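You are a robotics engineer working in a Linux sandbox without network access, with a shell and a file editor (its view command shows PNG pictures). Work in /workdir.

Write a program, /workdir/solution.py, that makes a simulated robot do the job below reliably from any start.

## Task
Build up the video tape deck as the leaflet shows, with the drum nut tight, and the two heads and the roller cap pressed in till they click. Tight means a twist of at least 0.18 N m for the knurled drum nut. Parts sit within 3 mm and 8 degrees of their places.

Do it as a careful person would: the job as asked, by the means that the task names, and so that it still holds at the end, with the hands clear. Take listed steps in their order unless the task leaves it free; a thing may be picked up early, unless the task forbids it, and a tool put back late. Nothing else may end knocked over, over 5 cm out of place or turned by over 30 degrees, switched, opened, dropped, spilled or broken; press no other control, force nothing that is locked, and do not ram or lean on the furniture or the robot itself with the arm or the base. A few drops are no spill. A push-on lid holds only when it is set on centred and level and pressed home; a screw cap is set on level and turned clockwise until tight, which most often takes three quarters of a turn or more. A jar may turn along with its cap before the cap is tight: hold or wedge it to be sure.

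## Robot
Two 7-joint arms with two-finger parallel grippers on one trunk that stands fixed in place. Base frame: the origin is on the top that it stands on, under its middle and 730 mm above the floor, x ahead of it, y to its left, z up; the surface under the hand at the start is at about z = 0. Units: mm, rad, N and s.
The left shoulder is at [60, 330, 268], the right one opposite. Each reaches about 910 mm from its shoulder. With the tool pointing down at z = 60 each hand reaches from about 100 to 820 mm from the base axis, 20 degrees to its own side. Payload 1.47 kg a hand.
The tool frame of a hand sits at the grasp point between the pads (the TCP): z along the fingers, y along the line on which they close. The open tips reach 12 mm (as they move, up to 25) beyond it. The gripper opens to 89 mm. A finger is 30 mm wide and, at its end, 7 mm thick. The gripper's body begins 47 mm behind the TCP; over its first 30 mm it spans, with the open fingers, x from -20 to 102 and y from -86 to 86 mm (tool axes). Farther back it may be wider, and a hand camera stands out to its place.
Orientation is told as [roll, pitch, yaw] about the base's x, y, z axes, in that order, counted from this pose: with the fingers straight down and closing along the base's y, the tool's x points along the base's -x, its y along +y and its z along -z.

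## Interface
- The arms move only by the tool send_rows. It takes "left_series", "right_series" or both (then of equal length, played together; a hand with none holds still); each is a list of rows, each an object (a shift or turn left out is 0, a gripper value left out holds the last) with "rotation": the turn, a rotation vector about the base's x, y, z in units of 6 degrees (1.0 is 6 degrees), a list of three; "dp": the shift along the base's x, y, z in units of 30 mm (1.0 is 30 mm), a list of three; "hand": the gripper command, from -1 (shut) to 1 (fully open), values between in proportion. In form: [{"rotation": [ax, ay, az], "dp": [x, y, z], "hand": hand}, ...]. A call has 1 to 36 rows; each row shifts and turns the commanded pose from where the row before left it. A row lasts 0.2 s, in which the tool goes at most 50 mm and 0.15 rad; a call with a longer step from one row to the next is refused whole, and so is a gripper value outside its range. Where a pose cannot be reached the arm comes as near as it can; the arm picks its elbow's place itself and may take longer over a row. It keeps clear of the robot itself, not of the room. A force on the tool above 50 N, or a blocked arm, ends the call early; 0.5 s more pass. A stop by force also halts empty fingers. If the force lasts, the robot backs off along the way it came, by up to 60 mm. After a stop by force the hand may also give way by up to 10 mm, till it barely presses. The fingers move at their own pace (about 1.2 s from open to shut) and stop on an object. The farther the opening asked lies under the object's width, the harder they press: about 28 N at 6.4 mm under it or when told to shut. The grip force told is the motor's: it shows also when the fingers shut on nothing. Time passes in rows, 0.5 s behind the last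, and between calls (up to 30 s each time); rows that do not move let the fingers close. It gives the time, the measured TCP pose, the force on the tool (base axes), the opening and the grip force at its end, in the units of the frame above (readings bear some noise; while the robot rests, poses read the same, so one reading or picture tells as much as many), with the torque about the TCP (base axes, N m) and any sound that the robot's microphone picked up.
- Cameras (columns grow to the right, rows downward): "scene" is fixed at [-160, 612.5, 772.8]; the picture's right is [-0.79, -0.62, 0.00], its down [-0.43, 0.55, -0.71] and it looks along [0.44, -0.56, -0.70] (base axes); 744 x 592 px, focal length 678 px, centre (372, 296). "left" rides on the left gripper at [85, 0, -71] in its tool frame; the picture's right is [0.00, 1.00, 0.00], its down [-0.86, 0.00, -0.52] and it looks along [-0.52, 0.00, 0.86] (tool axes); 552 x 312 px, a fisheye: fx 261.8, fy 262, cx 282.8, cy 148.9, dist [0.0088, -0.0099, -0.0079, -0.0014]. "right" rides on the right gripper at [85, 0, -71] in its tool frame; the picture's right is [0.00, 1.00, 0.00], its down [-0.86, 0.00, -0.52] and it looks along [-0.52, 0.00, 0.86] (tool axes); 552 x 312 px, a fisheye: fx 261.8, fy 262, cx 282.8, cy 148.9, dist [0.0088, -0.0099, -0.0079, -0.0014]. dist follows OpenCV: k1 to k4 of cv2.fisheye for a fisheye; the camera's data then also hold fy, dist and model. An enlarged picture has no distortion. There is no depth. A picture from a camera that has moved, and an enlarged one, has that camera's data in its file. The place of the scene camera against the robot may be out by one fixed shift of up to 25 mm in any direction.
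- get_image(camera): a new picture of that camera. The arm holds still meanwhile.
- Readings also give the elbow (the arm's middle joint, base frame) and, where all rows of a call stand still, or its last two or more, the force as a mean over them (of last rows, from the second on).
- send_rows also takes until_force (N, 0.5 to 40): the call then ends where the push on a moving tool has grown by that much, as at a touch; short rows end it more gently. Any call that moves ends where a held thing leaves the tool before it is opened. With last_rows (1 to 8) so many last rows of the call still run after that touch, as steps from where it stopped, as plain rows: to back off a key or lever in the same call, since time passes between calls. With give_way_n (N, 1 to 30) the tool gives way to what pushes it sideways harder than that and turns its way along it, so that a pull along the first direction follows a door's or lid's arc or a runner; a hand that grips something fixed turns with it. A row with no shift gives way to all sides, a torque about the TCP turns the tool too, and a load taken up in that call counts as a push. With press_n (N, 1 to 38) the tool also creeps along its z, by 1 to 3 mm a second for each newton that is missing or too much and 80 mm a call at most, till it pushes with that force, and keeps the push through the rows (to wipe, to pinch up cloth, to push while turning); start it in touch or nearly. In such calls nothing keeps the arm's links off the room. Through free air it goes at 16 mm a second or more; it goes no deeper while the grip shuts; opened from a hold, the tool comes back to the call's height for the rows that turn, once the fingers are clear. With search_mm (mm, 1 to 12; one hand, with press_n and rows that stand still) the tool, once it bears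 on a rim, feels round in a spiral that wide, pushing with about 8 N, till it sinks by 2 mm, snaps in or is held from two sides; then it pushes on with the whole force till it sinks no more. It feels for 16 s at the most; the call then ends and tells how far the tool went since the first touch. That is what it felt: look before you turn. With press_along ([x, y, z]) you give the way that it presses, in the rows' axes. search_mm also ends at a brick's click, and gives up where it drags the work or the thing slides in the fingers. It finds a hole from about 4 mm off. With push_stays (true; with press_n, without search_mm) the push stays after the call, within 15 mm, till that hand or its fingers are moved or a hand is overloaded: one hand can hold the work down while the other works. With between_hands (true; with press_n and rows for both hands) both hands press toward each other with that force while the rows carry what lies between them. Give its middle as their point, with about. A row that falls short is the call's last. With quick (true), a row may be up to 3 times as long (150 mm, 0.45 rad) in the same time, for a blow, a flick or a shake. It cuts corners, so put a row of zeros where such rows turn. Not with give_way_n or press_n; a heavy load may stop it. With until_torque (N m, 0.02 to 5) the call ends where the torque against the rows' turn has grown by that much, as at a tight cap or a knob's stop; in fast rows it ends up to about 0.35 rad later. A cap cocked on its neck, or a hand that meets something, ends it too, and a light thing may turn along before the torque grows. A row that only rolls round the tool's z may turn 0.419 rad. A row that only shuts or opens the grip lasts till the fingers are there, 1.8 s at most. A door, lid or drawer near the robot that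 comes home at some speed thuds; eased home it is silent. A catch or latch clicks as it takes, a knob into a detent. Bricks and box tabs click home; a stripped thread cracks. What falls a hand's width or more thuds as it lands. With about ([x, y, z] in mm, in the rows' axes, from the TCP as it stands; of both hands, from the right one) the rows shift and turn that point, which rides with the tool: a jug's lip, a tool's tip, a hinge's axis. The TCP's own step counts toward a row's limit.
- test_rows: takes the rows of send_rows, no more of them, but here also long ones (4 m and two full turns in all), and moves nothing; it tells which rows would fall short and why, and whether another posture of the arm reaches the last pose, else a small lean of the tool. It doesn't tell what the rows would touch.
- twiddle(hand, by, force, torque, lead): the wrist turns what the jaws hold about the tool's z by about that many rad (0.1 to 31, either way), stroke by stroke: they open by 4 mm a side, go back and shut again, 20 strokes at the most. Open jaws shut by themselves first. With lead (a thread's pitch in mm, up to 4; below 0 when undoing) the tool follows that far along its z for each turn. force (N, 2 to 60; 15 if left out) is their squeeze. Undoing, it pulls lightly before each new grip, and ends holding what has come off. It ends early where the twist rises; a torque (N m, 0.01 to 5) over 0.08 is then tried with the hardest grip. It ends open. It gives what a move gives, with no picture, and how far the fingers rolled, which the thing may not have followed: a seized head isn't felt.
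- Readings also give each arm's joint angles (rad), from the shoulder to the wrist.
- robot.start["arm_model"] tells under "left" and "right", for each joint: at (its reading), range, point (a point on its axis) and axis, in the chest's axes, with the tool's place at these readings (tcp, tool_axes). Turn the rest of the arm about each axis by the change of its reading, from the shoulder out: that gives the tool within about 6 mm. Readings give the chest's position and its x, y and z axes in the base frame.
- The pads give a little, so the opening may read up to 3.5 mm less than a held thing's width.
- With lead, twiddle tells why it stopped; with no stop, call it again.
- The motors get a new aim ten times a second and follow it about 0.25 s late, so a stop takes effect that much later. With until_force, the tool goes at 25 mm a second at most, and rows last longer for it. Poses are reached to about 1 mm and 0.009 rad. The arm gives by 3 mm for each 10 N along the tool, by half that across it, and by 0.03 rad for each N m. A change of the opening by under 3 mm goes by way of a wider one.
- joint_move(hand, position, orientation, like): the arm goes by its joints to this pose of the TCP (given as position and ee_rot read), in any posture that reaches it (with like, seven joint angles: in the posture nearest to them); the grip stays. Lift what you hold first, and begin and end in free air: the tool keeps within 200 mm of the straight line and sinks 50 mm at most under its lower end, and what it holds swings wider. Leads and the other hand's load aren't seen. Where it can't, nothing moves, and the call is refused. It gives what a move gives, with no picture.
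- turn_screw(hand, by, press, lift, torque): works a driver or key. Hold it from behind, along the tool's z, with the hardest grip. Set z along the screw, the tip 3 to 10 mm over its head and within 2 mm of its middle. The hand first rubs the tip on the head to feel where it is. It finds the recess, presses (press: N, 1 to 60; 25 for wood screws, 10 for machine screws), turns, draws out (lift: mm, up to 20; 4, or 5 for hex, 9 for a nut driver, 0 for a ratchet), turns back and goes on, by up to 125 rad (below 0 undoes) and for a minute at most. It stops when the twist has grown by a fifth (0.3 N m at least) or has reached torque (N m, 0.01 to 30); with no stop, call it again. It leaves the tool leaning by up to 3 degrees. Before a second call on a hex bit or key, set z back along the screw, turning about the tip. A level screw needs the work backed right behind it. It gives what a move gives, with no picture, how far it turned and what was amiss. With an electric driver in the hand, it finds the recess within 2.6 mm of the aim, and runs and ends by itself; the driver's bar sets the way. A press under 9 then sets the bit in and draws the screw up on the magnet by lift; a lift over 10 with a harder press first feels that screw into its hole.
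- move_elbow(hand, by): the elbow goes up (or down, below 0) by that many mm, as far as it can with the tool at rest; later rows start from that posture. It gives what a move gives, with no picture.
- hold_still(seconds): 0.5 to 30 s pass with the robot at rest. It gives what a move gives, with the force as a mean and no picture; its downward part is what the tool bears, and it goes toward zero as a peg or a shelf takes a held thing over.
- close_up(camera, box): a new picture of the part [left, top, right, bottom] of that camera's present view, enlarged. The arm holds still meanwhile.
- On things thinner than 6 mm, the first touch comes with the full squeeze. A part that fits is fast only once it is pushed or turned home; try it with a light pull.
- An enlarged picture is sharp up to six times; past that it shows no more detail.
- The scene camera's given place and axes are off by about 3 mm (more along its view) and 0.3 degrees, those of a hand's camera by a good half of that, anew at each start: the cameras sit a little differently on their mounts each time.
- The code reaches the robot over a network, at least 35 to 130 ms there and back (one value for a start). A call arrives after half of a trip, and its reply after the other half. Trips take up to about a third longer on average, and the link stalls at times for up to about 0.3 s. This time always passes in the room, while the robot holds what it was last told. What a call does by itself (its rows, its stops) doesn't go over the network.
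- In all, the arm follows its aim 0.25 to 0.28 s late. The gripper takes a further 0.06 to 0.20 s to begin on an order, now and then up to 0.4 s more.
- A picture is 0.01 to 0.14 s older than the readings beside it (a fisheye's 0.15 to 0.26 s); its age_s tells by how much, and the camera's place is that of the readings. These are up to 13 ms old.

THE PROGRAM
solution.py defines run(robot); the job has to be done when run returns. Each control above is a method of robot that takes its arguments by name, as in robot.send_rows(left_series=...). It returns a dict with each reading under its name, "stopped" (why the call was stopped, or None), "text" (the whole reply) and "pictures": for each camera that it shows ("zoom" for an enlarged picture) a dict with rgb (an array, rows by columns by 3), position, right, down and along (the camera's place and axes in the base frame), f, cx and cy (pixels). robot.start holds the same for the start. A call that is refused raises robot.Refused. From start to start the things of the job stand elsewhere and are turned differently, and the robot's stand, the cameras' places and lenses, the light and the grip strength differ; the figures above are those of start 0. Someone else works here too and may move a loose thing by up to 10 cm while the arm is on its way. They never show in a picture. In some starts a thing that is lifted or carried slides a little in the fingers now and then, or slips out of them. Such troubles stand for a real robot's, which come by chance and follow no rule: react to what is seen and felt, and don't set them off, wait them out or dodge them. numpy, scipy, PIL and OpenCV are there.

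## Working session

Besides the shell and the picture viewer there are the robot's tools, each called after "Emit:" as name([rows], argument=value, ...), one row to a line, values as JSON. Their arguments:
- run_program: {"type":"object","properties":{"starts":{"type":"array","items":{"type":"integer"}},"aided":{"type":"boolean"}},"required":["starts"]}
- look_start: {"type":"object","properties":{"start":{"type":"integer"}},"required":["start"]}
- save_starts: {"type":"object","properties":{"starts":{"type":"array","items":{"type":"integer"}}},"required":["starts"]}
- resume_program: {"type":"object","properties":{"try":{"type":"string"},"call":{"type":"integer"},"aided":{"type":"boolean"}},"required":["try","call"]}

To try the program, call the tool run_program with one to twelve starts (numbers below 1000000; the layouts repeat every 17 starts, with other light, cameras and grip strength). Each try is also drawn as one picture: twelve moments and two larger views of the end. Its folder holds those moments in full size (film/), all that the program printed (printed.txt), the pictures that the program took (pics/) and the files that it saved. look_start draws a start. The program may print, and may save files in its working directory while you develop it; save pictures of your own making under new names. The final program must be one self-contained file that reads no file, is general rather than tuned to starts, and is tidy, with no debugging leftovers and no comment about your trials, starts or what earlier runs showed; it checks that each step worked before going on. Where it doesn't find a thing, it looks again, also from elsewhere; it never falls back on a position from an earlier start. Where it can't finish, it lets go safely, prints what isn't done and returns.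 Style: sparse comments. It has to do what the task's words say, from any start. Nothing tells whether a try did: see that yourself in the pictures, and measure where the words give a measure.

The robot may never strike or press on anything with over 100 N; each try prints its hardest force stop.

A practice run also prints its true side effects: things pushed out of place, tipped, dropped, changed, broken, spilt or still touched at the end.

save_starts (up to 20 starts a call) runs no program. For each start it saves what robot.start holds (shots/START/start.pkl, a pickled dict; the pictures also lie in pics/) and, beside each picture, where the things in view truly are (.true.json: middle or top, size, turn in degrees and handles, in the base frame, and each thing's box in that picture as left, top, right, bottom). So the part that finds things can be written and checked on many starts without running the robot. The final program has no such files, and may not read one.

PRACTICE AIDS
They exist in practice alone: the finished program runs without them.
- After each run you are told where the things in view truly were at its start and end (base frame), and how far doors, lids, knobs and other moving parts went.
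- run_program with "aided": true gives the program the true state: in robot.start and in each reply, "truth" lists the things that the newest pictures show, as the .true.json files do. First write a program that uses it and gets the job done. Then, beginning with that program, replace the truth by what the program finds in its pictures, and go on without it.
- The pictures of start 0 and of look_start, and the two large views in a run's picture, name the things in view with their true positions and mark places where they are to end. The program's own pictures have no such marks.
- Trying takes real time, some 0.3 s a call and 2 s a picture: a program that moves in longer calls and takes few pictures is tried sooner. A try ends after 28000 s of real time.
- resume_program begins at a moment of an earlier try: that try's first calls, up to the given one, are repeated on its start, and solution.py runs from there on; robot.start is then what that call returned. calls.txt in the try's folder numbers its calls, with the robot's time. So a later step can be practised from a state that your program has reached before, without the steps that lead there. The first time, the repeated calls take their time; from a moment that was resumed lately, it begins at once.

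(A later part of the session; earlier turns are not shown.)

```bash
cd /workdir; ls; wc -l src/* dev/* tools/*; cat src/a_head.py src/b_shape.py
```

```text
__pycache__
dev
out
pics
runs
shots
solution.py
src
start0
tools
   76 src/a_head.py
  212 src/b_shape.py
   91 src/c_model.py
  235 src/d_arm.py
  179 src/e_hand.py
   27 dev/base0.py
   51 dev/dev_explore.py
   71 dev/kin0.py
   79 dev/x_cell0.py
   35 dev/y_data.py
   27 dev/y_exp1.py
   19 dev/y_exp2.py
   90 dev/y_exp3.py
   38 dev/z_log.py
   33 tools/armov.py
    3 tools/build.sh
   39 tools/caps.py
   19 tools/deck0.py
   48 tools/deck1.py
   27 tools/deck2.py
   18 tools/geo.py
   20 tools/heads1.py
    3 tools/lg.sh
   31 tools/lib.py
   10 tools/mont.py
   12 tools/parts1.py
   10 tools/tab.py
 1503 total
"""Builds up the video tape deck as its leaflet shows. Lengths in mm, angles in rad."""
import cv2
import numpy as np
from scipy import ndimage
from scipy.spatial.transform import Rotation

UP = np.array([0., 0., 1.])
DOWN = np.diag([-1., 1., -1.])
DEG = np.pi / 180


class Trouble(Exception):
    """A step did not work out."""


def unit(v):
    v = np.asarray(v, float)
    return v / (np.linalg.norm(v, axis=-1, keepdims=True) + 1e-12)


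def wrap(a):
    return (a + np.pi) % (2 * np.pi) - np.pi


def rot_y(a):
    c, s, o = np.cos(a), np.sin(a), np.zeros_like(a, float)
    return np.stack([c, o, s, o, o + 1, o, -s, o, c], -1).reshape(np.shape(a) + (3, 3))


def rot_z(a):
    c, s, o = np.cos(a), np.sin(a), np.zeros_like(a, float)
    return np.stack([c, -s, o, s, c, o, o, o, o + 1], -1).reshape(np.shape(a) + (3, 3))


def turn(vector):
    return Rotation.from_rotvec(vector).as_matrix()


def turn_vector(R):
    return Rotation.from_matrix(R).as_rotvec()


def align(a, b):
    """The least turn that takes direction a to direction b."""
    axis = np.cross(a, b)
    if np.linalg.norm(axis) < 1e-6:
        axis = np.cross(a, [.6, .8, .01]) * 1e-9
    return turn(axis / np.linalg.norm(axis) * np.arctan2(np.linalg.norm(axis), np.dot(a, b)))


def pose(p=(0, 0, 0), R=np.eye(3)):
    T = np.eye(4)
    T[:3, :3], T[:3, 3] = R, p
    return T


def inverse(T):
    return pose(-T[:3, :3].T @ T[:3, 3], T[:3, :3].T)


def apply(T, points):
    return np.asarray(points, float) @ T[:3, :3].T + T[:3, 3]


def shifted(T, by):
    return pose(T[:3, 3] + by, T[:3, :3])


def heading(T):
    return np.arctan2(T[1, 0], T[0, 0])


def lean(T):
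    return np.arccos(np.clip(T[2, 2], -1, 1))


# ---------------------------------------------------------------- shapes and pictures

CAMERA_ON_TOOL = pose([85, 0, -71], np.array([[0, -.856, -.517], [1, 0, 0], [0, -.517, .856]]))


def tip_reach(width):
    """How far the fingertips reach beyond the TCP at this opening."""
    return np.interp(width, [0, 20, 40, 60, 75, 89], [25, 25, 23.5, 20.5, 17, 12])


def circle(radius, count):
    a = (np.arange(count) + .5) * 2 * np.pi / count
    return radius * np.stack([np.cos(a), np.sin(a), 0 * a], 1)


class Shape:
    """A thing made of upright cylinders (x, y, r, z0, z1, colour), blocks (low, high, colour) and drawn lines."""

    def __init__(self, rounds=(), blocks=(), gap=1.5, bevel=0.):
        self.rounds = np.array([r[:5] for r in rounds], float).reshape(-1, 5)
        self.blocks = np.array([b[:2] for b in blocks], float).reshape(-1, 2, 3)
        self.colours = np.array([r[5] for r in rounds] + [b[2] for b in blocks])
        self.gap, self.bevel = gap, bevel
        edges = []
        for x, y, r, z0, z1 in self.rounds:
            ring = circle(1, max(12, int(2 * np.pi * r / gap)))
            for z in (z0, z1) if z1 - z0 > .9 else (z1 if z1 > 0 else z0,):
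                edges.append((ring * r + [x, y, z], np.cross(UP, ring), 0 * ring))
        for low, high in self.blocks:
            solid = (high - low).min() > .9
            for k in np.flatnonzero(high - low > .9):
                along, count = np.eye(3)[k], int((high - low)[k] / gap) + 1
                for corner in np.array([c for c in np.ndindex(2, 2, 2) if not c[k] and not (c * (high - low < .9)).any()]):
                    steps = np.linspace(.5 + solid * bevel, (high - low)[k] - .5 - solid * bevel, count)[:, None]
                    outward = solid * (2 * corner - 1) * (1 - along)
                    edges.append((np.where(corner, high, low) + steps * along, along + 0 * steps, outward + 0 * steps))
        self.points, self.tangents, self.outward = (np.vstack(e) for e in zip(*edges))

    def cast(self, eye, rays):
        """For each ray from eye: the multiple of it at which it meets the shape, and which piece it meets."""
        rays = np.where(abs(rays) < 1e-9, 1e-9, rays)[:, None]
        x, y, r, z0, z1 = self.rounds.T
        a = rays[..., 0] ** 2 + rays[..., 1] ** 2
        b = (rays[..., 0] * (x - eye[0]) + rays[..., 1] * (y - eye[1])) / a
        square = b * b - ((x - eye[0]) ** 2 + (y - eye[1]) ** 2 - r * r) / a
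        root = np.where(square > 0, np.sqrt(abs(square)), -1)
        t0, t1 = (z0 - eye[2]) / rays[..., 2], (z1 - eye[2]) / rays[..., 2]
        s0, s1 = (self.blocks[:, 0] - eye) / rays, (self.blocks[:, 1] - eye) / rays
        enter = np.c_[np.maximum(b - root, np.minimum(t0, t1)), np.minimum(s0, s1).max(-1)]
        leave = np.c_[np.minimum(b + root, np.maximum(t0, t1)), np.maximum(s0, s1).min(-1)]
        enter[(leave < enter) | (enter < 0)] = np.inf
        return enter.min(1), enter.argmin(1)

    def hides(self, eye, points):
        rays = points - eye
        return self.cast(eye, rays)[0] < 1 - .35 / np.linalg.norm(rays, axis=1)

    def edges(self, eye):
        """Points and directions of the edges and outlines that show from eye."""
        points, tangents = [self.points], [self.tangents]
        for x, y, r, z0, z1 in self.rounds:
            away = np.hypot(eye[0] - x, eye[1] - y)
            count = int((z1 - z0) * away / np.hypot(away, eye[2] - z0) / self.gap + .3)
            if away > r and count:
                for a in np.arctan2(eye[1] - y, eye[0] - x) + np.array([-1, 1]) * np.arccos(r / away):
                    z = z0 + (z1 - z0) * (np.arange(count) + .5) / count
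                    points.append(np.c_[0 * z + x + (r + .01) * np.cos(a), 0 * z + y + (r + .01) * np.sin(a), z])
                    tangents.append(np.tile(UP, (count, 1)))
        points, tangents = np.vstack(points), np.vstack(tangents)
        aside = np.cross(tangents, unit(points - eye))
        shown = ~self.hides(eye, points) & (np.linalg.norm(aside, axis=1) > .3)
        if self.bevel:
            facing = (unit(aside) * self.outward).sum(1, keepdims=True)
            crest = np.where(abs(facing) > 1, unit(aside) * np.sign(facing), unit(self.outward))
            points = points + self.bevel * (crest - self.outward)
        return points[shown], tangents[shown]


def finger_shape(width):
    tip, half = tip_reach(width), width / 2
    blocks = []
    for s in (-1, 1):
        for inner, outer, wide, z0, z1 in ((-.5, 9, 16.5, tip - 12, tip + 1.5), (-.5, 16, 17, tip - 62, tip - 8)):
            y0, y1 = sorted((s * (half + inner), s * (half + outer)))
            blocks.append(((-wide, y0, z0), (wide, y1, z1), 'black'))
    return Shape(blocks=blocks + [((-24, -half - 45, -110), (24, half + 45, tip - 50), 'black')], gap=1e3)


def behind_balls(eye, points, centres, radii):
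    rays, centres = points - eye, centres - eye
    length = np.linalg.norm(rays, axis=1, keepdims=True)
    along = np.clip(rays @ centres.T / length, 0, length)
    return ((centres ** 2).sum(1) - 2 * along * (rays @ centres.T / length) + along ** 2 < radii ** 2).any(1)


class View:
    """An enlarged picture of a hand's camera."""

    def __init__(self, picture, tool, width, mount, arms):
        self.rgb = np.asarray(picture['rgb'])
        self.f, self.centre = picture['f'], np.array([picture['cx'], picture['cy']]) - .5
        self.tool, self.T = tool, tool @ CAMERA_ON_TOOL @ mount
        self.covers, self.arms = [(finger_shape(width), tool)], arms
        self.tone = cv2.GaussianBlur(np.log(self.rgb.astype(np.float32) + 25), (0, 0), .9)

    @property
    def eye(self):
        return self.T[:3, 3]

    def project(self, points):
        v = (points - self.eye) @ self.T[:3, :3]
        return self.centre + self.f * v[..., :2] / np.maximum(v[..., 2:], 1e-3)

    def rays(self, pixels):
        v = (pixels - self.centre) / self.f
        return np.concatenate([v, np.ones_like(v[..., :1])], -1) @ self.T[:3, :3].T

    def on_level(self, pixels, z):
        rays = self.rays(np.asarray(pixels, float))
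        return self.eye + rays * (z - self.eye[2]) / np.minimum(rays[..., 2:], -1e-3)

    def pixel_size(self, point):
        return max((point - self.eye) @ self.T[:3, 2], 1) / self.f

    def shows(self, points, border=3):
        pixels = self.project(points)
        shown = ((pixels > border) & (pixels < np.array(self.rgb.shape[1::-1]) - 1 - border)).all(-1)
        shown[shown] = ~behind_balls(self.eye, points[shown], *self.arms)
        for shape, T in self.covers:
            back = inverse(T)
            shown[shown] = ~shape.hides(apply(back, self.eye), apply(back, points[shown]))
        return shown

    def edges(self, shape, T):
        """The shape's edge points and their directions, in its own axes, that this picture shows."""
        points, tangents = shape.edges(apply(inverse(T), self.eye))
        shown = self.shows(apply(T, points))
        return points[shown], tangents[shown]

    def profiles(self, points, tangents, steps):
        """Each edge's normal in the picture, and the contrast found at these steps (pixels) along it."""
        pixels = self.project(points)
        along = unit(self.project(points + .1 * tangents) - pixels)
        normals = along[:, ::-1] * [1, -1]
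        at = pixels[:, None] + steps[:, None] * normals[:, None]
        across = sample(self.tone, at + normals[:, None]) - sample(self.tone, at - normals[:, None])
        beside = sample(self.tone, at + along[:, None]) - sample(self.tone, at - along[:, None])
        return normals, np.maximum(np.sqrt((across ** 2).mean(-1)) - 1.2 * np.sqrt((beside ** 2).mean(-1)), 0)

    def nearest_edges(self, points, tangents, reach):
        """Normals, offsets (pixels) and weights of the picture's edges that best answer to these."""
        step = max(.5, reach / 10)
        steps = np.arange(-int(2 * reach / step) - 2, int(2 * reach / step) + 3) * step
        normals, contrast = self.profiles(points, tangents, steps)
        before, here, after = contrast[:, :-2], contrast[:, 1:-1], contrast[:, 2:]
        offsets = steps[1:-1] + step * .5 * (after - before) / np.maximum(2 * here - before - after, 1e-6)
        worth = (here >= before) & (here > after)
        worth = worth * here ** 2 / (here ** 2 + .07 ** 2) * np.exp(-.5 * np.minimum((offsets / reach) ** 2, 50))
        best = np.arange(len(points)), worth.argmax(1)
        return normals, np.where(worth[best] > 0, offsets[best], 0), worth[best]

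    def pull(self, points, normals):
        """How each point's offset along its normal changes as the point shifts."""
        v = (points - self.eye) @ self.T[:3, :3]
        return np.c_[normals, -(normals * v[:, :2]).sum(1) / v[:, 2]] * (self.f / v[:, 2:]) @ self.T[:3, :3].T


def sample(image, pixels):
    grid = np.ascontiguousarray(pixels, np.float32)
    return cv2.remap(image, grid, None, cv2.INTER_LINEAR, borderMode=cv2.BORDER_REPLICATE)


def nudge(T, step):
    return pose(T[:3, 3] + step[:3], turn(step[3:6]) @ T[:3, :3])


def edge_equations(shape, T, view, edges, reach):
    """Weighted rows that tie a small motion of the shape to the edges in the picture."""
    points, tangents = apply(T, edges[0]), edges[1] @ T[:3, :3].T
    size = view.pixel_size(T[:3, 3])
    normals, offsets, worth = view.nearest_edges(points, tangents, max(reach / size, 1.))
    pull = view.pull(points, normals)
    weights = np.sqrt(worth) * size / np.hypot(.6 * reach + .3, 2 * size)
    return np.c_[pull, np.cross(points - T[:3, 3], pull)] * weights[:, None], offsets * weights, points


def fit(shape, T, views, slack, reaches=(2.5, 2, 1.5, 1.1, .8, .6, .45, .3, .3), axes=np.eye(3)):
    """The pose near T at which the shape's edges lie on those in the views; slack holds it to T along axes."""
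    start, both = T, np.kron(np.eye(2), axes.T) / np.array(slack, float)[:, None]
    for count, reach in enumerate(reaches):
        if count % 3 == 0:
            edges = [view.edges(shape, T) for view in views]
        rows, sides = [both], [both @ np.r_[start[:3, 3] - T[:3, 3], turn_vector(start[:3, :3] @ T[:3, :3].T)]]
        for view, shown in zip(views, edges):
            if len(shown[0]):
                a, b, _ = edge_equations(shape, T, view, shown, reach)
                rows.append(a)
                sides.append(b)
        a = np.vstack(rows)
        T = nudge(T, np.linalg.solve(a.T @ a, a.T @ np.concatenate(sides)))
    return T


def edge_support(shape, T, view):
    """The share of the shape's edges that the picture bears out, and how many it could show."""
    points, tangents = view.edges(shape, T)
    if len(points) < 8:
        return 0., len(points)
    reach = max(.4 / view.pixel_size(T[:3, 3]), 1.)
    return view.nearest_edges(apply(T, points), tangents @ T[:3, :3].T, reach)[2].mean(), len(points)
```

```bash
cd /workdir; cat src/c_model.py src/d_arm.py
```

```text
# ---------------------------------------------------------------- the deck and its parts

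PLATE = 34.
POSTS = {  # x, y, radius and top of the collar, radius and top of the post
    'drum': (-22, 48, 24, 40, 4, 83), 'left guide': (-74, 22, 7, 39, 2, 60), 'right guide': (30, 14, 7, 39, 2, 60),
    'pinch': (104, 68, 8, 39, 3, 70), 'capstan': (88.4, 62, 5, 38, 1.75, 66), 'large gear': (92, 2, 6, 37, 3, 56),
    'small gear': (92, -44, 6, 37, 3, 56), 'grey reel': (-72, -58, 6, 37, 2.5, 58), 'clutch': (-27, -58, 6, 37, 3, 54),
    'black reel': (18, -58, 6, 37, 2.5, 58)}
SOCKETS = {'erase': (-108.3, 62, 7.2, 9.2), 'sound': (50, 74, 13.2, 9.2)}
SOCKET_TOP = 43.5


def deck_shape():
    rounds = [(x, y, r, PLATE, top, 'brass') for x, y, r, top, _, _ in POSTS.values()]
    rounds += [(x, y, r, foot, top - 1.5, 'steel') for x, y, _, foot, r, top in POSTS.values()]
    blocks = [((-130.7, -95.7, PLATE - .8), (130.7, 95.7, PLATE), 'plate'),
              ((-126.2, -30.3, PLATE + .3), (-103.9, 14, PLATE + 1.1), 'green')]
    for x, y, a, b in SOCKETS.values():
        for s in (-1, 1):
            x0, x1 = sorted((x + s * a, x + s * (a + 2.5)))
            y0, y1 = sorted((y + s * b, y + s * (b + 2.5)))
            blocks += [((x0, y - b - 2.5, PLATE), (x1, y + b + 2.5, SOCKET_TOP), 'black'),
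                       ((x - a - 2.5, y0, PLATE), (x + a + 2.5, y1, SOCKET_TOP), 'black')]
    return Shape(rounds, blocks, gap=3)


def turned(body, tops=(), ends=()):
    """A round part: stacked (radius, z0, z1, colour), rings (radius, z, colour) on top faces and on both ends."""
    height = max(b[2] for b in body)
    rings = list(tops) + [(r, z, colour) for r, colour in ends for z in (0, height)]
    painted = [(r, z, z + .01 * (k + 1), colour) if z else (r, -.01 * (k + 1), 0, colour)
               for k, (r, z, colour) in enumerate(rings)]
    return Shape([(0, 0, *b) for b in list(body) + painted], gap=.9 + body[0][0] / 25)


def head(x, y, colour, bevel):
    return Shape(blocks=[((-x, -y, 0), (x, y, 30), colour)], gap=1.3, bevel=bevel)


class Part:
    """A part: its shape, where it may be gripped (half widths, heights), and its seat and entry height on the deck."""

    def __init__(self, name, shape, half, zone, seat, entry, clicks=False, two_ended=False):
        self.name, self.shape, self.zone, self.clicks, self.two_ended = name, shape, zone, clicks, two_ended
        self.half, self.entry, self.seat = np.ones(2) * half, entry, pose(seat)
        self.round = len(shape.rounds) > 0
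        self.height = shape.points[:, 2].max()
        self.radius = np.hypot(*shape.points[:, :2].T).max()
        self.T, self.fitted = None, False

    def middle(self, T=None):
        return apply(self.T if T is None else T, [0, 0, self.height / 2])


def parts_in_order():
    """The parts in the order of the leaflet's steps."""
    def on(post, above=0):
        x, y, _, collar, _, top = POSTS[post]
        return (x, y, collar + above), top

    def into(socket):
        return (*SOCKETS[socket][:2], PLATE), SOCKET_TOP

    def wheel(name, post, radius, hub, height, colours, rings, hole):
        shape = turned([(radius, 0, 8, colours[0]), (hub, 8, height, colours[1])], [(r, 8, c) for r, c in rings], [(hole, 'hole')])
        return Part(name, shape, hub, (10.5, height), *on(post))

    guide = turned([(7.5, 0, 2.5, 'brass'), (6.5, 2.5, 22.5, 'white'), (7.5, 22.5, 25, 'brass')], [], [(3, 'hole')])
    return [
        Part('sound head', head(13, 9, 'steel', 1.8), (13, 9), (14, 30), *into('sound'), clicks=True),
        Part('erase head', head(7, 9, 'red', 1.3), (7, 9), (14, 30), *into('erase'), clicks=True),
        Part('lower drum', turned([(29, 0, 18, 'steel')], [(20, 18, 'orange'), (9, 18, 'steel')], [(4.5, 'hole')]),
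             29, (4, 18), *on('drum')),
        Part('head drum', turned([(29, 0, 16, 'mirror')], [(24, 16, 'green'), (11, 16, 'mirror')], [(4.5, 'hole')]),
             29, (4, 16), *on('drum', 18)),
        Part('drum nut', turned([(13.2, 2, 14, 'brass')], [], [(4.2, 'hole')]), 13, (4, 14), *on('drum', 34)),
        Part('pinch roller', turned([(10.7, 0, 22, 'black')], [], [(5.3, 'brass'), (3.3, 'hole')]),
             10.7, (6, 22), *on('pinch'), two_ended=True),
        Part('roller cap', turned([(8, 0, 11, 'yellow'), (7, 11, 11.95, 'yellow')]), 8, (3, 12), *on('pinch', 22), clicks=True),
        Part('guide roller', guide, 7.5, (8, 25), *on('left guide'), two_ended=True),
        Part('guide roller', guide, 7.5, (8, 25), *on('right guide'), two_ended=True),
        wheel('small gear', 'small gear', 16.5, 8, 20, ('blue', 'blue'), [(11, 'blue')], 3.3),
        wheel('large gear', 'large gear', 27.5, 8, 20, ('ivory', 'ivory'), [(22, 'ivory')], 3.3),
        wheel('clutch wheel', 'clutch', 19, 8, 20, ('black', 'orange'), [(14, 'orange')], 3.3),
        wheel('black reel', 'black reel', 25, 9, 26, ('black', 'black'), [(20, 'white'), (14, 'black')], 2.8),
        wheel('grey reel', 'grey reel', 25, 9, 26, ('grey', 'grey'), [(20, 'white'), (14, 'grey')], 2.8)]


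DECK = deck_shape()


# ---------------------------------------------------------------- the arms' geometry

UPPER, FORE, WRIST = np.array([52.5, 0, 293]), np.array([-77.5, 0, 342.5]), np.array([-76, 0, 246.8])
FLIP = np.diag([-1., -1., 1.])
LINKS = [  # link, two ends and radius of each capsule of the right arm; the left is its mirror image
    (0, (0, 0, -220), (0, 0, -100), 52), (0, (0, -20, -50), (0, -25, 0), 50), (0, (0, 10, 0), (0, 40, 0), 52),
    (1, (0, 85, 0), (0, 85, 100), 50), (1, (0, 40, 120), (0, 0, 135), 50),
    (2, (0, 0, 180), (30, 0, 260), 48), (2, (52, 20, 293), (52, -45, 293), 48),
    (3, (0, -87, 0), (-70, -85, 60), 48), (3, (-77, -40, 70), (-77, 0, 75), 48), (3, (-77, 0, 110), (-77, 0, 185), 47),
    (4, (0, -25, -130), (0, -62, -85), 34), (4, (0, -62, -55), (0, -55, 0), 39),
    (5, (0, -20, 0), (0, 18, 0), 42), (5, (-35, 10, -12), (-76, 0, -36), 41), (5, (-76, 0, 0), (-76, 0, 70), 40)]


def balls_along(a, b, radius, gap):
    a, b = np.array(a, float), np.array(b, float)
    centres = np.linspace(a, b, int(np.ceil(np.linalg.norm(b - a) / gap)) + 1)
    return np.c_[centres, np.full(len(centres), radius)]


def hand_balls(width):
    """Balls (x, y, z, radius in tool axes) that cover the hand at this opening."""
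    tip, half = tip_reach(width), width / 2
    balls = [balls_along((0, 0, -165), (0, 0, -140), 41, 25), balls_along((0, -16, -115), (0, 16, -115), 35, 32),
             balls_along((0, -24, -88), (0, 24, -88), 30, 24), balls_along((0, -30, -66), (0, 30, -66), 24, 20),
             balls_along((70, 0, -88), (40, 0, -120), 13, 16), [[87, 0, -72, 25]]]
    for s in (-1, 1):
        balls.append(balls_along((-12, s * (half + 3.5), tip - 3), (12, s * (half + 3.5), tip - 3), 4, 6))
        for z in (14, 26, 38):
            balls.append(balls_along((-9, s * (half + 7), tip - z), (9, s * (half + 7), tip - z), 7.5, 9))
        balls.append(balls_along((0, s * (half + 10), tip - 55), (0, s * (half + 25), tip - 77), 19, 28))
        balls.append([[0, s * (half + 13), tip - 92, 17]])
    return np.vstack(balls)


class Solids:
    """Boxes and upright cylinders that the arms have to keep clear of."""

    def __init__(self, boxes=(), cylinders=()):
        self.boxes, self.cylinders = list(boxes), list(cylinders)

    def __add__(self, other):
        return Solids(self.boxes + other.boxes, self.cylinders + other.cylinders)

    def add_box(self, low, high, T=np.eye(4)):
        low, high = np.array(low, float), np.array(high, float)
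        self.boxes.append((inverse(T @ pose((low + high) / 2)), (high - low) / 2))

    def add_cylinder(self, x, y, radius, top):
        self.cylinders.append((x, y, radius, top))

    def distance(self, points):
        flat = points.reshape(-1, 3)
        best = np.full(len(flat), 200.)
        for T, half in self.boxes:
            d = abs(apply(T, flat)) - half
            outside = np.maximum(d, 0)
            inside = np.minimum(np.maximum(np.maximum(d[:, 0], d[:, 1]), d[:, 2]), 0)
            best = np.minimum(best, np.sqrt(np.einsum('ij,ij->i', outside, outside)) + inside)
        if self.cylinders:
            low = flat[:, 2] < max(c[3] for c in self.cylinders) + 90
            near, gap = flat[low], best[low]
            for x, y, radius, top in self.cylinders:
                a, b = np.hypot(near[:, 0] - x, near[:, 1] - y) - radius, near[:, 2] - top
                gap = np.minimum(gap, np.where((a > 0) & (b > 0), np.hypot(a, b), np.maximum(a, b)))
            best[low] = gap
        return best.reshape(points.shape[:-1])


class Arm:
    """Kinematics and shape of one arm."""

    def __init__(self, side, start):
        model = start['arm_model'][side]
        self.side = side
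        self.shoulder = np.array(model['point'][0]) + start['chest position']
        self.mirror = round(model['axis'][0][2])
        self.sign = np.array([self.mirror, 1.] * 4)[:7]
        self.low, self.high = np.array(model['range']).T
        self.links = [np.vstack([balls_along(a, b, r, 42) for k, a, b, r in LINKS if k == link])
                      * [1, self.mirror, 1, 1] for link in range(6)]

    def frames(self, q):
        q = np.atleast_2d(q) * self.sign
        R = [rot_z(q[:, 0])]
        for j in range(1, 7):
            R.append(R[-1] @ (rot_y if j % 2 else rot_z)(q[:, j]))
        R[6] = R[6] @ FLIP
        shoulder = np.tile(self.shoulder, (len(q), 1))
        elbow = shoulder + R[2] @ UPPER
        wrist = elbow + R[3] @ FORE
        return R, [shoulder, shoulder, shoulder, elbow, wrist, wrist, wrist + R[5] @ WRIST]

    def tool(self, q):
        R, t = self.frames(q)
        return pose(t[6][0], R[6][0])

    def postures(self, poses, steps=72):
        """All postures that reach these tool poses, sampled over the last joint, and which pose each is for."""
        poses = np.asarray(poses)
        index = np.repeat(np.arange(len(poses)), steps)
        q7 = np.tile(np.linspace(-2.85, 2.85, steps), len(poses))
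        R6 = (poses[:, :3, :3] @ FLIP)[index] @ rot_z(-q7)
        d = poses[index, :3, 3] - R6 @ WRIST - self.shoulder
        a, b = np.linalg.norm(UPPER), np.linalg.norm(FORE)
        bend = ((d * d).sum(1) - a * a - b * b) / (2 * a * b)
        q4 = np.arctan2(UPPER[0], UPPER[2]) - np.arctan2(FORE[0], FORE[2]) + np.arccos(bend.clip(-1, 1))
        v4, v6 = rot_y(-q4) @ UPPER + FORE, np.einsum('nji,nj->ni', R6, d)
        k = v4[:, 2] / np.hypot(v6[:, 0], v6[:, 2])
        ok = (abs(bend) < .99) & (abs(k) < 1)
        index, q4, q7, R6, v4, v6, k = (v[ok] for v in (index, q4, q7, R6, v4, v6, k))
        found, owner = [], []
        for s6 in (1, -1):
            q6 = wrap(s6 * np.arccos(k) - np.arctan2(v6[:, 0], v6[:, 2]))
            u = np.einsum('nij,nj->ni', rot_y(q6), v6)
            q5 = wrap(np.arctan2(0, v4[:, 0]) - np.arctan2(u[:, 1], u[:, 0]))
            M = R6 @ rot_y(-q6) @ rot_z(-q5) @ rot_y(-q4)
            for s in (1, -1):
                q = np.stack([np.arctan2(s * M[:, 1, 2], s * M[:, 0, 2]), s * np.arccos(M[:, 2, 2].clip(-1, 1)),
                              np.arctan2(s * M[:, 2, 1], -s * M[:, 2, 0]), q4, q5, q6, q7], 1) * self.sign
                keep = self.room_to_limits(q) > .12
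                found.append(q[keep])
                owner.append(index[keep])
        return np.concatenate(found), np.concatenate(owner)

    def room_to_limits(self, q):
        return np.minimum(q - self.low, self.high - q).min(-1)

    def strain(self, q):
        """A cost that grows near the joints' limits and near postures in which the arm steers badly."""
        room = self.room_to_limits(q)
        stiff = np.maximum(.35 - abs(q[..., 1]), 0) + np.maximum(.35 - abs(np.sin(q[..., 5])), 0)
        return np.where(room > .1, 5 * np.maximum(.45 - room, 0) + 2 * stiff + 3 * np.maximum(q[..., 3] - 2.5, 0), np.inf)

    def follow(self, q, goals, steps=8):
        """The postures along straight tool moves from q to goals, as the robot's least-motion rule gives them."""
        q, goals = np.array(q, ndmin=2), np.array(goals, ndmin=3)
        R, t = self.frames(q)
        p0, R0 = t[6], R[6]
        twist = turn_vector(goals[:, :3, :3] @ R0.transpose(0, 2, 1))
        trail = []
        for share in np.r_[1:steps + 1, steps] / steps:
            aim = turn(twist * share) @ R0
            error = np.c_[(p0 + (goals[:, :3, 3] - p0) * share - t[6]) / 1000, turn_vector(aim @ R[6].transpose(0, 2, 1))]
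            axes = np.stack([R[j][:, :, 1 if j % 2 else 2] * self.sign[j] for j in range(7)], 1)
            J = np.concatenate([np.cross(axes, t[6][:, None] - np.stack(t, 1)) / 1000, axes], 2)
            q = q + (J @ np.linalg.solve(J.transpose(0, 2, 1) @ J + 1e-5 * np.eye(6), error[..., None]))[..., 0]
            R, t = self.frames(q)
            trail.append(q)
        return np.stack(trail, 1), np.linalg.norm(t[6] - goals[:, :3, 3], axis=1)

    def balls(self, q, hand):
        """Centres (posture, ball, 3), radii and link numbers of the balls that cover arm and hand."""
        R, t = self.frames(q)
        shapes = self.links + [hand]
        centres = [s[:, :3] @ R[j].transpose(0, 2, 1) + t[j][:, None] for j, s in enumerate(shapes)]
        return (np.concatenate(centres, 1), np.concatenate([s[:, 3] for s in shapes]),
                np.repeat(np.arange(7), [len(s) for s in shapes]))


def ball_gap(a, ra, b, rb):
    """Least gap, for each posture, between two sets of balls."""
    square = (a * a).sum(-1)[..., :, None] + (b * b).sum(-1)[..., None, :] - 2 * a @ np.swapaxes(b, -1, -2)
    return (np.sqrt(np.maximum(square, 0)) - ra[:, None] - rb).min((-1, -2))


class Space:
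    """Where one arm, with its hand and load, may go among the solids and the other arm."""

    def __init__(self, arm, hand, solids, other):
        self.arm, self.hand, self.solids, self.other = arm, hand, solids, other

    def clearance(self, q):
        shape = np.shape(q)[:-1]
        q = np.reshape(q, (-1, 7))
        if not len(q):
            return np.zeros(shape)
        c, r, link = self.arm.balls(q, self.hand)
        moving = link > 0
        gap = (self.solids.distance(c[:, moving]) - r[moving] - np.where(link[moving] < 6, 6, 0)).min(1)
        bulky = (r > 12) | (np.arange(len(r)) % 4 == 0)
        gap = np.minimum(gap, ball_gap(c[:, moving & bulky], r[moving & bulky], *self.other) - 25)
        for first, second, slack in ((link < 2, link > 3, 8), (link < 4, link == 6, 8), (link < 1, link == 3, 0),
                                     (link == 4, (link == 6) & (r < 35), 0)):
            gap = np.minimum(gap, ball_gap(c[:, first], r[first], c[:, second & bulky], r[second & bulky]) - slack)
        return gap.reshape(shape)

    def passable(self, a, b, margin):
        """Whether the straight joint move from a to b is clear."""
        q = np.linspace(a, b, int(abs(b - a).max() / .05) + 3)
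        if len(q) > 12 and self.clearance(q[3:-3:5]).min() < min(margin, 0):
            return False
        gap = self.clearance(q)
        way = np.linspace(0, abs(b - a).max(), len(q))
        needed = np.minimum(margin, np.minimum(gap[0] - 2 + 20 * way, gap[-1] - 2 + 20 * way[::-1]))
        return bool((gap >= needed).all())

    def route(self, start, goal, rounds, seed=0, margin=15):
        """Postures after start, joined by clear joint moves, that end at goal; none if no way is found."""
        if self.passable(start, goal, margin):
            return self.legs(start, goal)
        rng = np.random.default_rng(seed)
        trees = [[[start]], [[goal]]]
        for attempt in range(rounds):
            mine, theirs = trees[attempt % 2], trees[1 - attempt % 2]
            aim = start + (goal - start) * rng.random() + rng.normal(size=7) * min(.2 + attempt / 200, 1.2)
            branch = min(mine, key=lambda path: np.linalg.norm(path[-1] - aim))
            step = aim - branch[-1]
            q = np.clip(branch[-1] + step * min(1, 1.2 / np.linalg.norm(step)), self.arm.low + .2, self.arm.high - .2)
            if self.clearance(q) < margin or not self.passable(branch[-1], q, margin):
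                continue
            mine.append(branch + [q])
            for far in sorted(theirs, key=lambda path: np.linalg.norm(path[-1] - q))[:3]:
                if self.passable(q, far[-1], margin):
                    path = mine[-1] + far[::-1]
                    return self.shorten(path[::-1] if attempt % 2 else path, margin)
        return []

    def shorten(self, path, margin):
        kept, i = [], 0
        while i < len(path) - 1:
            j = next(j for j in range(len(path) - 1, i, -1) if j == i + 1 or self.passable(path[i], path[j], margin))
            kept += self.legs(path[i], path[j])
            i = j
        return kept

    def legs(self, a, b):
        """The joint move from a to b, cut into pieces on which the tool keeps near a straight line."""
        tcp = self.arm.frames(np.linspace(a, b, 17))[1][6]
        share = ((tcp - tcp[0]) @ unit(tcp[-1] - tcp[0])).clip(0, np.linalg.norm(tcp[-1] - tcp[0]))
        astray = np.linalg.norm(tcp - tcp[0] - share[:, None] * unit(tcp[-1] - tcp[0]), axis=1)
        if astray.max() < 130 and tcp[:, 2].min() > min(tcp[0, 2], tcp[-1, 2]) - 30:
            return [b]
        return self.legs(a, (a + b) / 2) + self.legs((a + b) / 2, b)
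```

```bash
cd /workdir; cat src/e_hand.py dev/x_cell0.py
```

```text
# ---------------------------------------------------------------- moving a hand

SAFE_HEIGHT = 92.


def viewer(target, distance, azimuth, elevation):
    """The tool pose from which the camera sees target, along this direction, a little above its own axis."""
    flat = np.array([np.cos(azimuth), np.sin(azimuth), 0])
    ahead = flat * np.cos(elevation) - UP * np.sin(elevation)
    right = np.cross(flat, UP)
    R = np.c_[right, np.cross(ahead, right), ahead] @ turn([-8 * DEG, 0, 0])
    return pose(target - distance * ahead, R) @ inverse(CAMERA_ON_TOOL)


class Hand:
    """One arm with its gripper and camera."""

    def __init__(self, cell, side):
        self.cell, self.side = cell, side
        self.arm = Arm(side, cell.reading)
        self.lens = cell.reading['pictures'][side]
        self.mount = np.eye(4)
        self.load = np.zeros((0, 4))
        self.other = None
        self.aim = self.tool

    def read(self, name):
        return np.array(self.cell.reading[f'{self.side}_{name}'], float)

    @property
    def q(self):
        return self.read('joint angles')

    @property
    def width(self):
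        return float(self.read('width'))

    @property
    def tool(self):
        return pose(self.read('position'), Rotation.from_euler('xyz', self.read('ee_rot')).as_matrix() @ DOWN)

    def balls(self):
        return np.vstack([hand_balls(self.width), self.load])

    def space(self, solids, balls):
        centres, radii, _ = self.other.arm.balls(self.other.q, self.other.balls())
        return Space(self.arm, balls, solids, (centres[0][radii > 12], radii[radii > 12]))

    def send(self, rows, goal=None, **options):
        """Sends rows that lead to goal. The arm stops a little off its aim each time, so the aim is kept track of."""
        reply = self.cell.command('send_rows', **{self.side + '_series': rows}, **options)
        goal, tool = self.aim if goal is None else goal, self.tool
        miss = tool[:3, 3] - goal[:3, 3]
        if reply['stopped'] or 'press_n' in options:
            way = unit(goal[:3, 3] - self.aim[:3, 3]) if reply['stopped'] else tool[:3, 2]
            goal = shifted(goal, way * (miss @ way))
            miss = tool[:3, 3] - goal[:3, 3]
        turned_off = np.linalg.norm(turn_vector(goal[:3, :3].T @ tool[:3, :3])) > .012
        self.aim = tool if turned_off or np.linalg.norm(miss) > 2.5 else shifted(goal, miss / 6)
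        return reply

    def grip(self, width):
        return self.send([{'hand': float(np.clip(width / 44.5 - 1, -1, 1))}, {}])

    def glide(self, goal, step=20., sweep=.08, **options):
        """Moves the tool straight to goal, step mm and sweep rad to a row, and tells why it stopped short, if it did."""
        while True:
            shift, twist = goal[:3, 3] - self.aim[:3, 3], turn_vector(goal[:3, :3] @ self.aim[:3, :3].T)
            count = int(max(np.linalg.norm(shift) / step, np.linalg.norm(twist) / sweep)) + 1
            row = {'dp': (shift / count / 30).tolist(), 'rotation': (twist / count / (6 * DEG)).tolist()}
            share, before = min(36 / count, 1), self.tool
            stopped = self.send([row] * min(count, 36), nudge(self.aim, np.r_[shift, twist] * share), **options)['stopped']
            if stopped or count <= 36 or np.allclose(before, self.tool, atol=.3):
                return stopped

    def settle(self, goal, within=.5):
        """Brings the tool to goal, trying until it has come to rest close to it."""
        for attempt in range(10):
            if self.glide(goal, 8):
                raise Trouble('the hand was stopped on its way')
            miss = self.tool[:3, 3] - goal[:3, 3]
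            if np.linalg.norm(miss * [1, 1, .4]) < within + .04 * attempt:
                return
        if np.linalg.norm(miss) > 2.5:
            raise Trouble('the hand does not get to its place')

    def options(self, paths, costs, solids, balls, most=40):
        """(cost, path number, posture at its first pose) for straight paths that the arm can follow, best first."""
        chosen = np.argsort(costs)[:most]
        chosen = chosen[np.isfinite(costs[chosen])]
        if not len(chosen):
            return []
        q, index = self.arm.postures(paths[chosen, -1], 40)
        index = chosen[index]
        cost = costs[index] + .25 * np.linalg.norm(q - self.q, axis=1) + self.arm.strain(q)
        keep = np.argsort(cost)[:900]
        space = self.space(solids, balls)
        gap = space.clearance(q[keep])
        order = np.argsort(cost[keep] + crowding(gap))[:min(60, (gap > 3).sum())]
        q, index, gap = q[keep][order], index[keep][order], gap[order]
        strain = self.arm.strain(q)
        for leg in range(paths.shape[1] - 2, -1, -1):
            if len(q):
                trail, miss = self.arm.follow(q, paths[index, leg], 5)
                gap = np.where(miss < .5, np.minimum(gap, space.clearance(trail[:, :5]).min(1)), -1)
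                strain = np.maximum(strain, self.arm.strain(trail).max(1))
                q = trail[:, -1]
        cost = costs[index] + .25 * np.linalg.norm(q - self.q, axis=1) + strain + crowding(gap)
        return [(cost[k], index[k], q[k]) for k in np.argsort(cost) if np.isfinite(cost[k])]

    def travel(self, options):
        """Takes the arm through free air to the best of the options that it can get to; gives its path number."""
        space = self.space(self.cell.room.solids(SAFE_HEIGHT), self.balls())
        options = [o for o in options if space.clearance(o[2]) > 1]
        near = [(o, 0) for o in options[:12] if o[0] < options[0][0] + 1]
        for seed, ((_, index, goal), rounds) in enumerate(near + [(o, 400) for o in options[:3] + options[3::6]]):
            path = space.route(self.q, goal, rounds, seed)
            if path and all(self.swing(q) for q in path):
                return index
        raise Trouble(f'the {self.side} arm finds no free way')

    def swing(self, q):
        T = self.arm.tool(q)
        try:
            reply = self.cell.command('joint_move', hand=self.side, position=T[:3, 3].tolist(), like=q.tolist(),
                                      orientation=Rotation.from_matrix(T[:3, :3] @ DOWN).as_euler('xyz').tolist())
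        except self.cell.robot.Refused:
            return False
        self.aim = pose(self.tool[:3, 3], T[:3, :3])
        if reply['stopped']:
            self.aim = self.tool
            raise Trouble('the arm was stopped on its way')
        return abs(self.q - q).max() < .3

    def free_options(self, poses, costs=None):
        solids, balls, poses = self.cell.room.solids(SAFE_HEIGHT), self.balls(), np.array(poses)
        costs = np.zeros(len(poses)) if costs is None else np.array(costs, float)
        return self.options(poses[:, None], costs + crowding(hand_gap(solids, balls, poses)), solids, balls)

    def look(self, target, size):
        """An enlarged picture, about size mm across, around target."""
        self.cell.rest()
        v = apply(inverse(self.tool @ CAMERA_ON_TOOL), target)
        lens, aside = self.lens, np.hypot(v[0], v[1]) + 1e-9
        frame = np.array(np.shape(lens['rgb'])[1::-1], float)
        half = np.clip(np.arctan2(size / 2, np.linalg.norm(v)) * lens['f'], 30, frame[1] / 2)
        middle = np.array([lens['cx'], lens['cy']]) + lens['f'] * np.arctan2(aside, v[2]) * v[:2] / aside
        middle = np.clip(middle, half, frame - half)
        reply = self.cell.robot.close_up(camera=self.side, box=np.r_[middle - half, middle + half].tolist())
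        return View(reply['pictures']['zoom'], self.tool, self.width, self.mount, self.links(self.q))

    def links(self, q):
        """Centres and radii of the balls that cover this arm, at q, and the other arm with its hand."""
        centres, radii, link = self.arm.balls(q, self.balls())
        theirs, their_radii, _ = self.other.arm.balls(self.other.q, self.other.balls())
        return np.vstack([centres[0][link < 6], theirs[0]]), np.r_[radii[link < 6], their_radii]

    def view_options(self, target, size, choices, solids):
        """Options for seeing target from these (distance, azimuth, elevation, cost), with the arms out of the way."""
        poses = np.array([viewer(target, *choice[:3]) for choice in choices])
        eyes = (poses @ CAMERA_ON_TOOL)[:, :3, 3]
        rays = target + unit(eyes - target)[:, None] * np.arange(25, 200, 8)[:, None]
        costs = np.array([choice[3] for choice in choices]) + np.maximum(15 - solids.distance(rays).min(1), 0) / 4
        field = np.vstack([target + circle(size * share, count) for share, count in ((.1, 3), (.3, 8), (.5, 12))])
        options = [(cost + 12 * behind_balls(eyes[k], field, *self.links(q)).mean(), k, q)
                   for cost, k, q in self.free_options(poses, costs)]
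        return sorted(options, key=lambda option: option[0])


def hand_gap(solids, balls, poses):
    """The least gap between the solids and the balls of a hand at each of these poses."""
    centres = balls[:, :3] @ poses[:, :3, :3].transpose(0, 2, 1) + poses[:, None, :3, 3]
    return (solids.distance(centres) - balls[:, 3]).min(1)


def crowding(gap):
    return np.where(gap > 3, np.maximum(35 - gap, 0) ** 2 / 400, np.inf)


class Room:
    def __init__(self):
        self.left, self.right, self.far = 455., -500., 720.
        self.leaflet = pose((605, -20, 0))
        self.leaflet_reach = 260
        self.boards = []

    def solids(self, floor=0.):
        solids, big = Solids(), 2000
        solids.add_box((-big, -big, -100), (big, big, floor))
        solids.add_box((-big, -big, 0), (big, self.right, big))
        solids.add_box((-big, self.left, 0), (big, big, 400))
        solids.add_box((self.far, -big, 0), (big, big, big))
        solids.add_box((-70, -35, 0), (92, 35, 115))
        solids.add_box((-300, -40, 0), (25, 40, 1200))
        solids.add_cylinder(0, 0, 55, 60)
        for y in (-330, 330):
            solids.add_cylinder(60, y, 64, 25)
        for front, top in ((-97, 70), (-75, 135), (-52, 200), (-30, 268)):
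            solids.add_box((front, -self.leaflet_reach, 0), (97, self.leaflet_reach, top), self.leaflet)
        return solids


class Cell:
    def __init__(self, robot):
        self.robot, self.reading, self.resting = robot, robot.start, False
        self.room = Room()
        self.hands = [Hand(self, 'left'), Hand(self, 'right')]
        self.hands[0].other, self.hands[1].other = self.hands[::-1]

    def command(self, name, **arguments):
        self.reading, self.resting = getattr(self.robot, name)(**arguments), name == 'hold_still'
        return self.reading

    def rest(self):
        if not self.resting:
            self.command('hold_still', seconds=.5)

    def park(self, hand):
        s = np.sign(hand.arm.shoulder[1])
        poses = [pose((x, s * y, 520), rot_z(a) @ DOWN) for x, y in ((230, 380), (300, 350)) for a in np.arange(8) * np.pi / 4]
        hand.travel(hand.free_options(poses))

    def tile(self, hand, x, y):
        target = np.array([x, y, 10.])
        choices = [(d, a * np.pi / 2, e * DEG, cost) for d, e, cost in ((400, 90, 0), (420, 78, .4), (450, 66, 1.2)) for a in range(4)]
        hand.travel(hand.view_options(target, 380, choices, Solids()))
        return hand.look(target, 380)

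    def calibrate(self, hand, deck):
        views = []
        for k in range(4):
            target = apply(deck, [0, 0, PLATE])
            choices = [(k * np.pi / 2 + da * DEG, e * DEG, abs(da) / 20 + abs(e - 62) / 10) for da in (0, -20, 20, -40, 40) for e in (62, 72, 82, 95)]
            hand.travel(hand.free_options([viewer(target, 270, a, e) for a, e, _ in choices], [c[2] for c in choices]))
            views.append(hand.look(target, 300))
        deck, hand.mount = fit_mount(deck, views)
        return deck, views


def fit_mount(deck, views):
    """The deck's pose and the camera's true seat on its mount, from views of the deck from several sides."""
    mount = np.eye(4)
    slack = np.array([50, 50, .02, 1e-4, 1e-4, 1, 2, 2, 3, .004, .004, .004])
    for reach in (4, 4, 3, 3, 2, 2, 1.5, 1, .7, .5, .4, .3, .3):
        rows, sides = [np.diag(1 / slack)], [-np.r_[np.zeros(6), mount[:3, 3], turn_vector(mount[:3, :3])] / slack]
        for view in views:
            view.T = view.tool @ CAMERA_ON_TOOL @ mount
            a, b, points = edge_equations(DECK, deck, view, view.edges(DECK, deck), reach)
            pull = a[:, :3] @ view.T[:3, :3]
            rows.append(np.c_[a, -pull, -np.cross(apply(inverse(view.T), points), pull)])
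            sides.append(b)
        a = np.vstack(rows)
        step = np.linalg.solve(a.T @ a, a.T @ np.concatenate(sides))
        deck = pose([*(deck[:2, 3] + step[:2]), 0], rot_z(heading(deck) + step[5]))
        mount = mount @ pose(step[6:9], turn(step[9:]))
    for view in views:
        view.T = view.tool @ CAMERA_ON_TOOL @ mount
    return deck, mount
```

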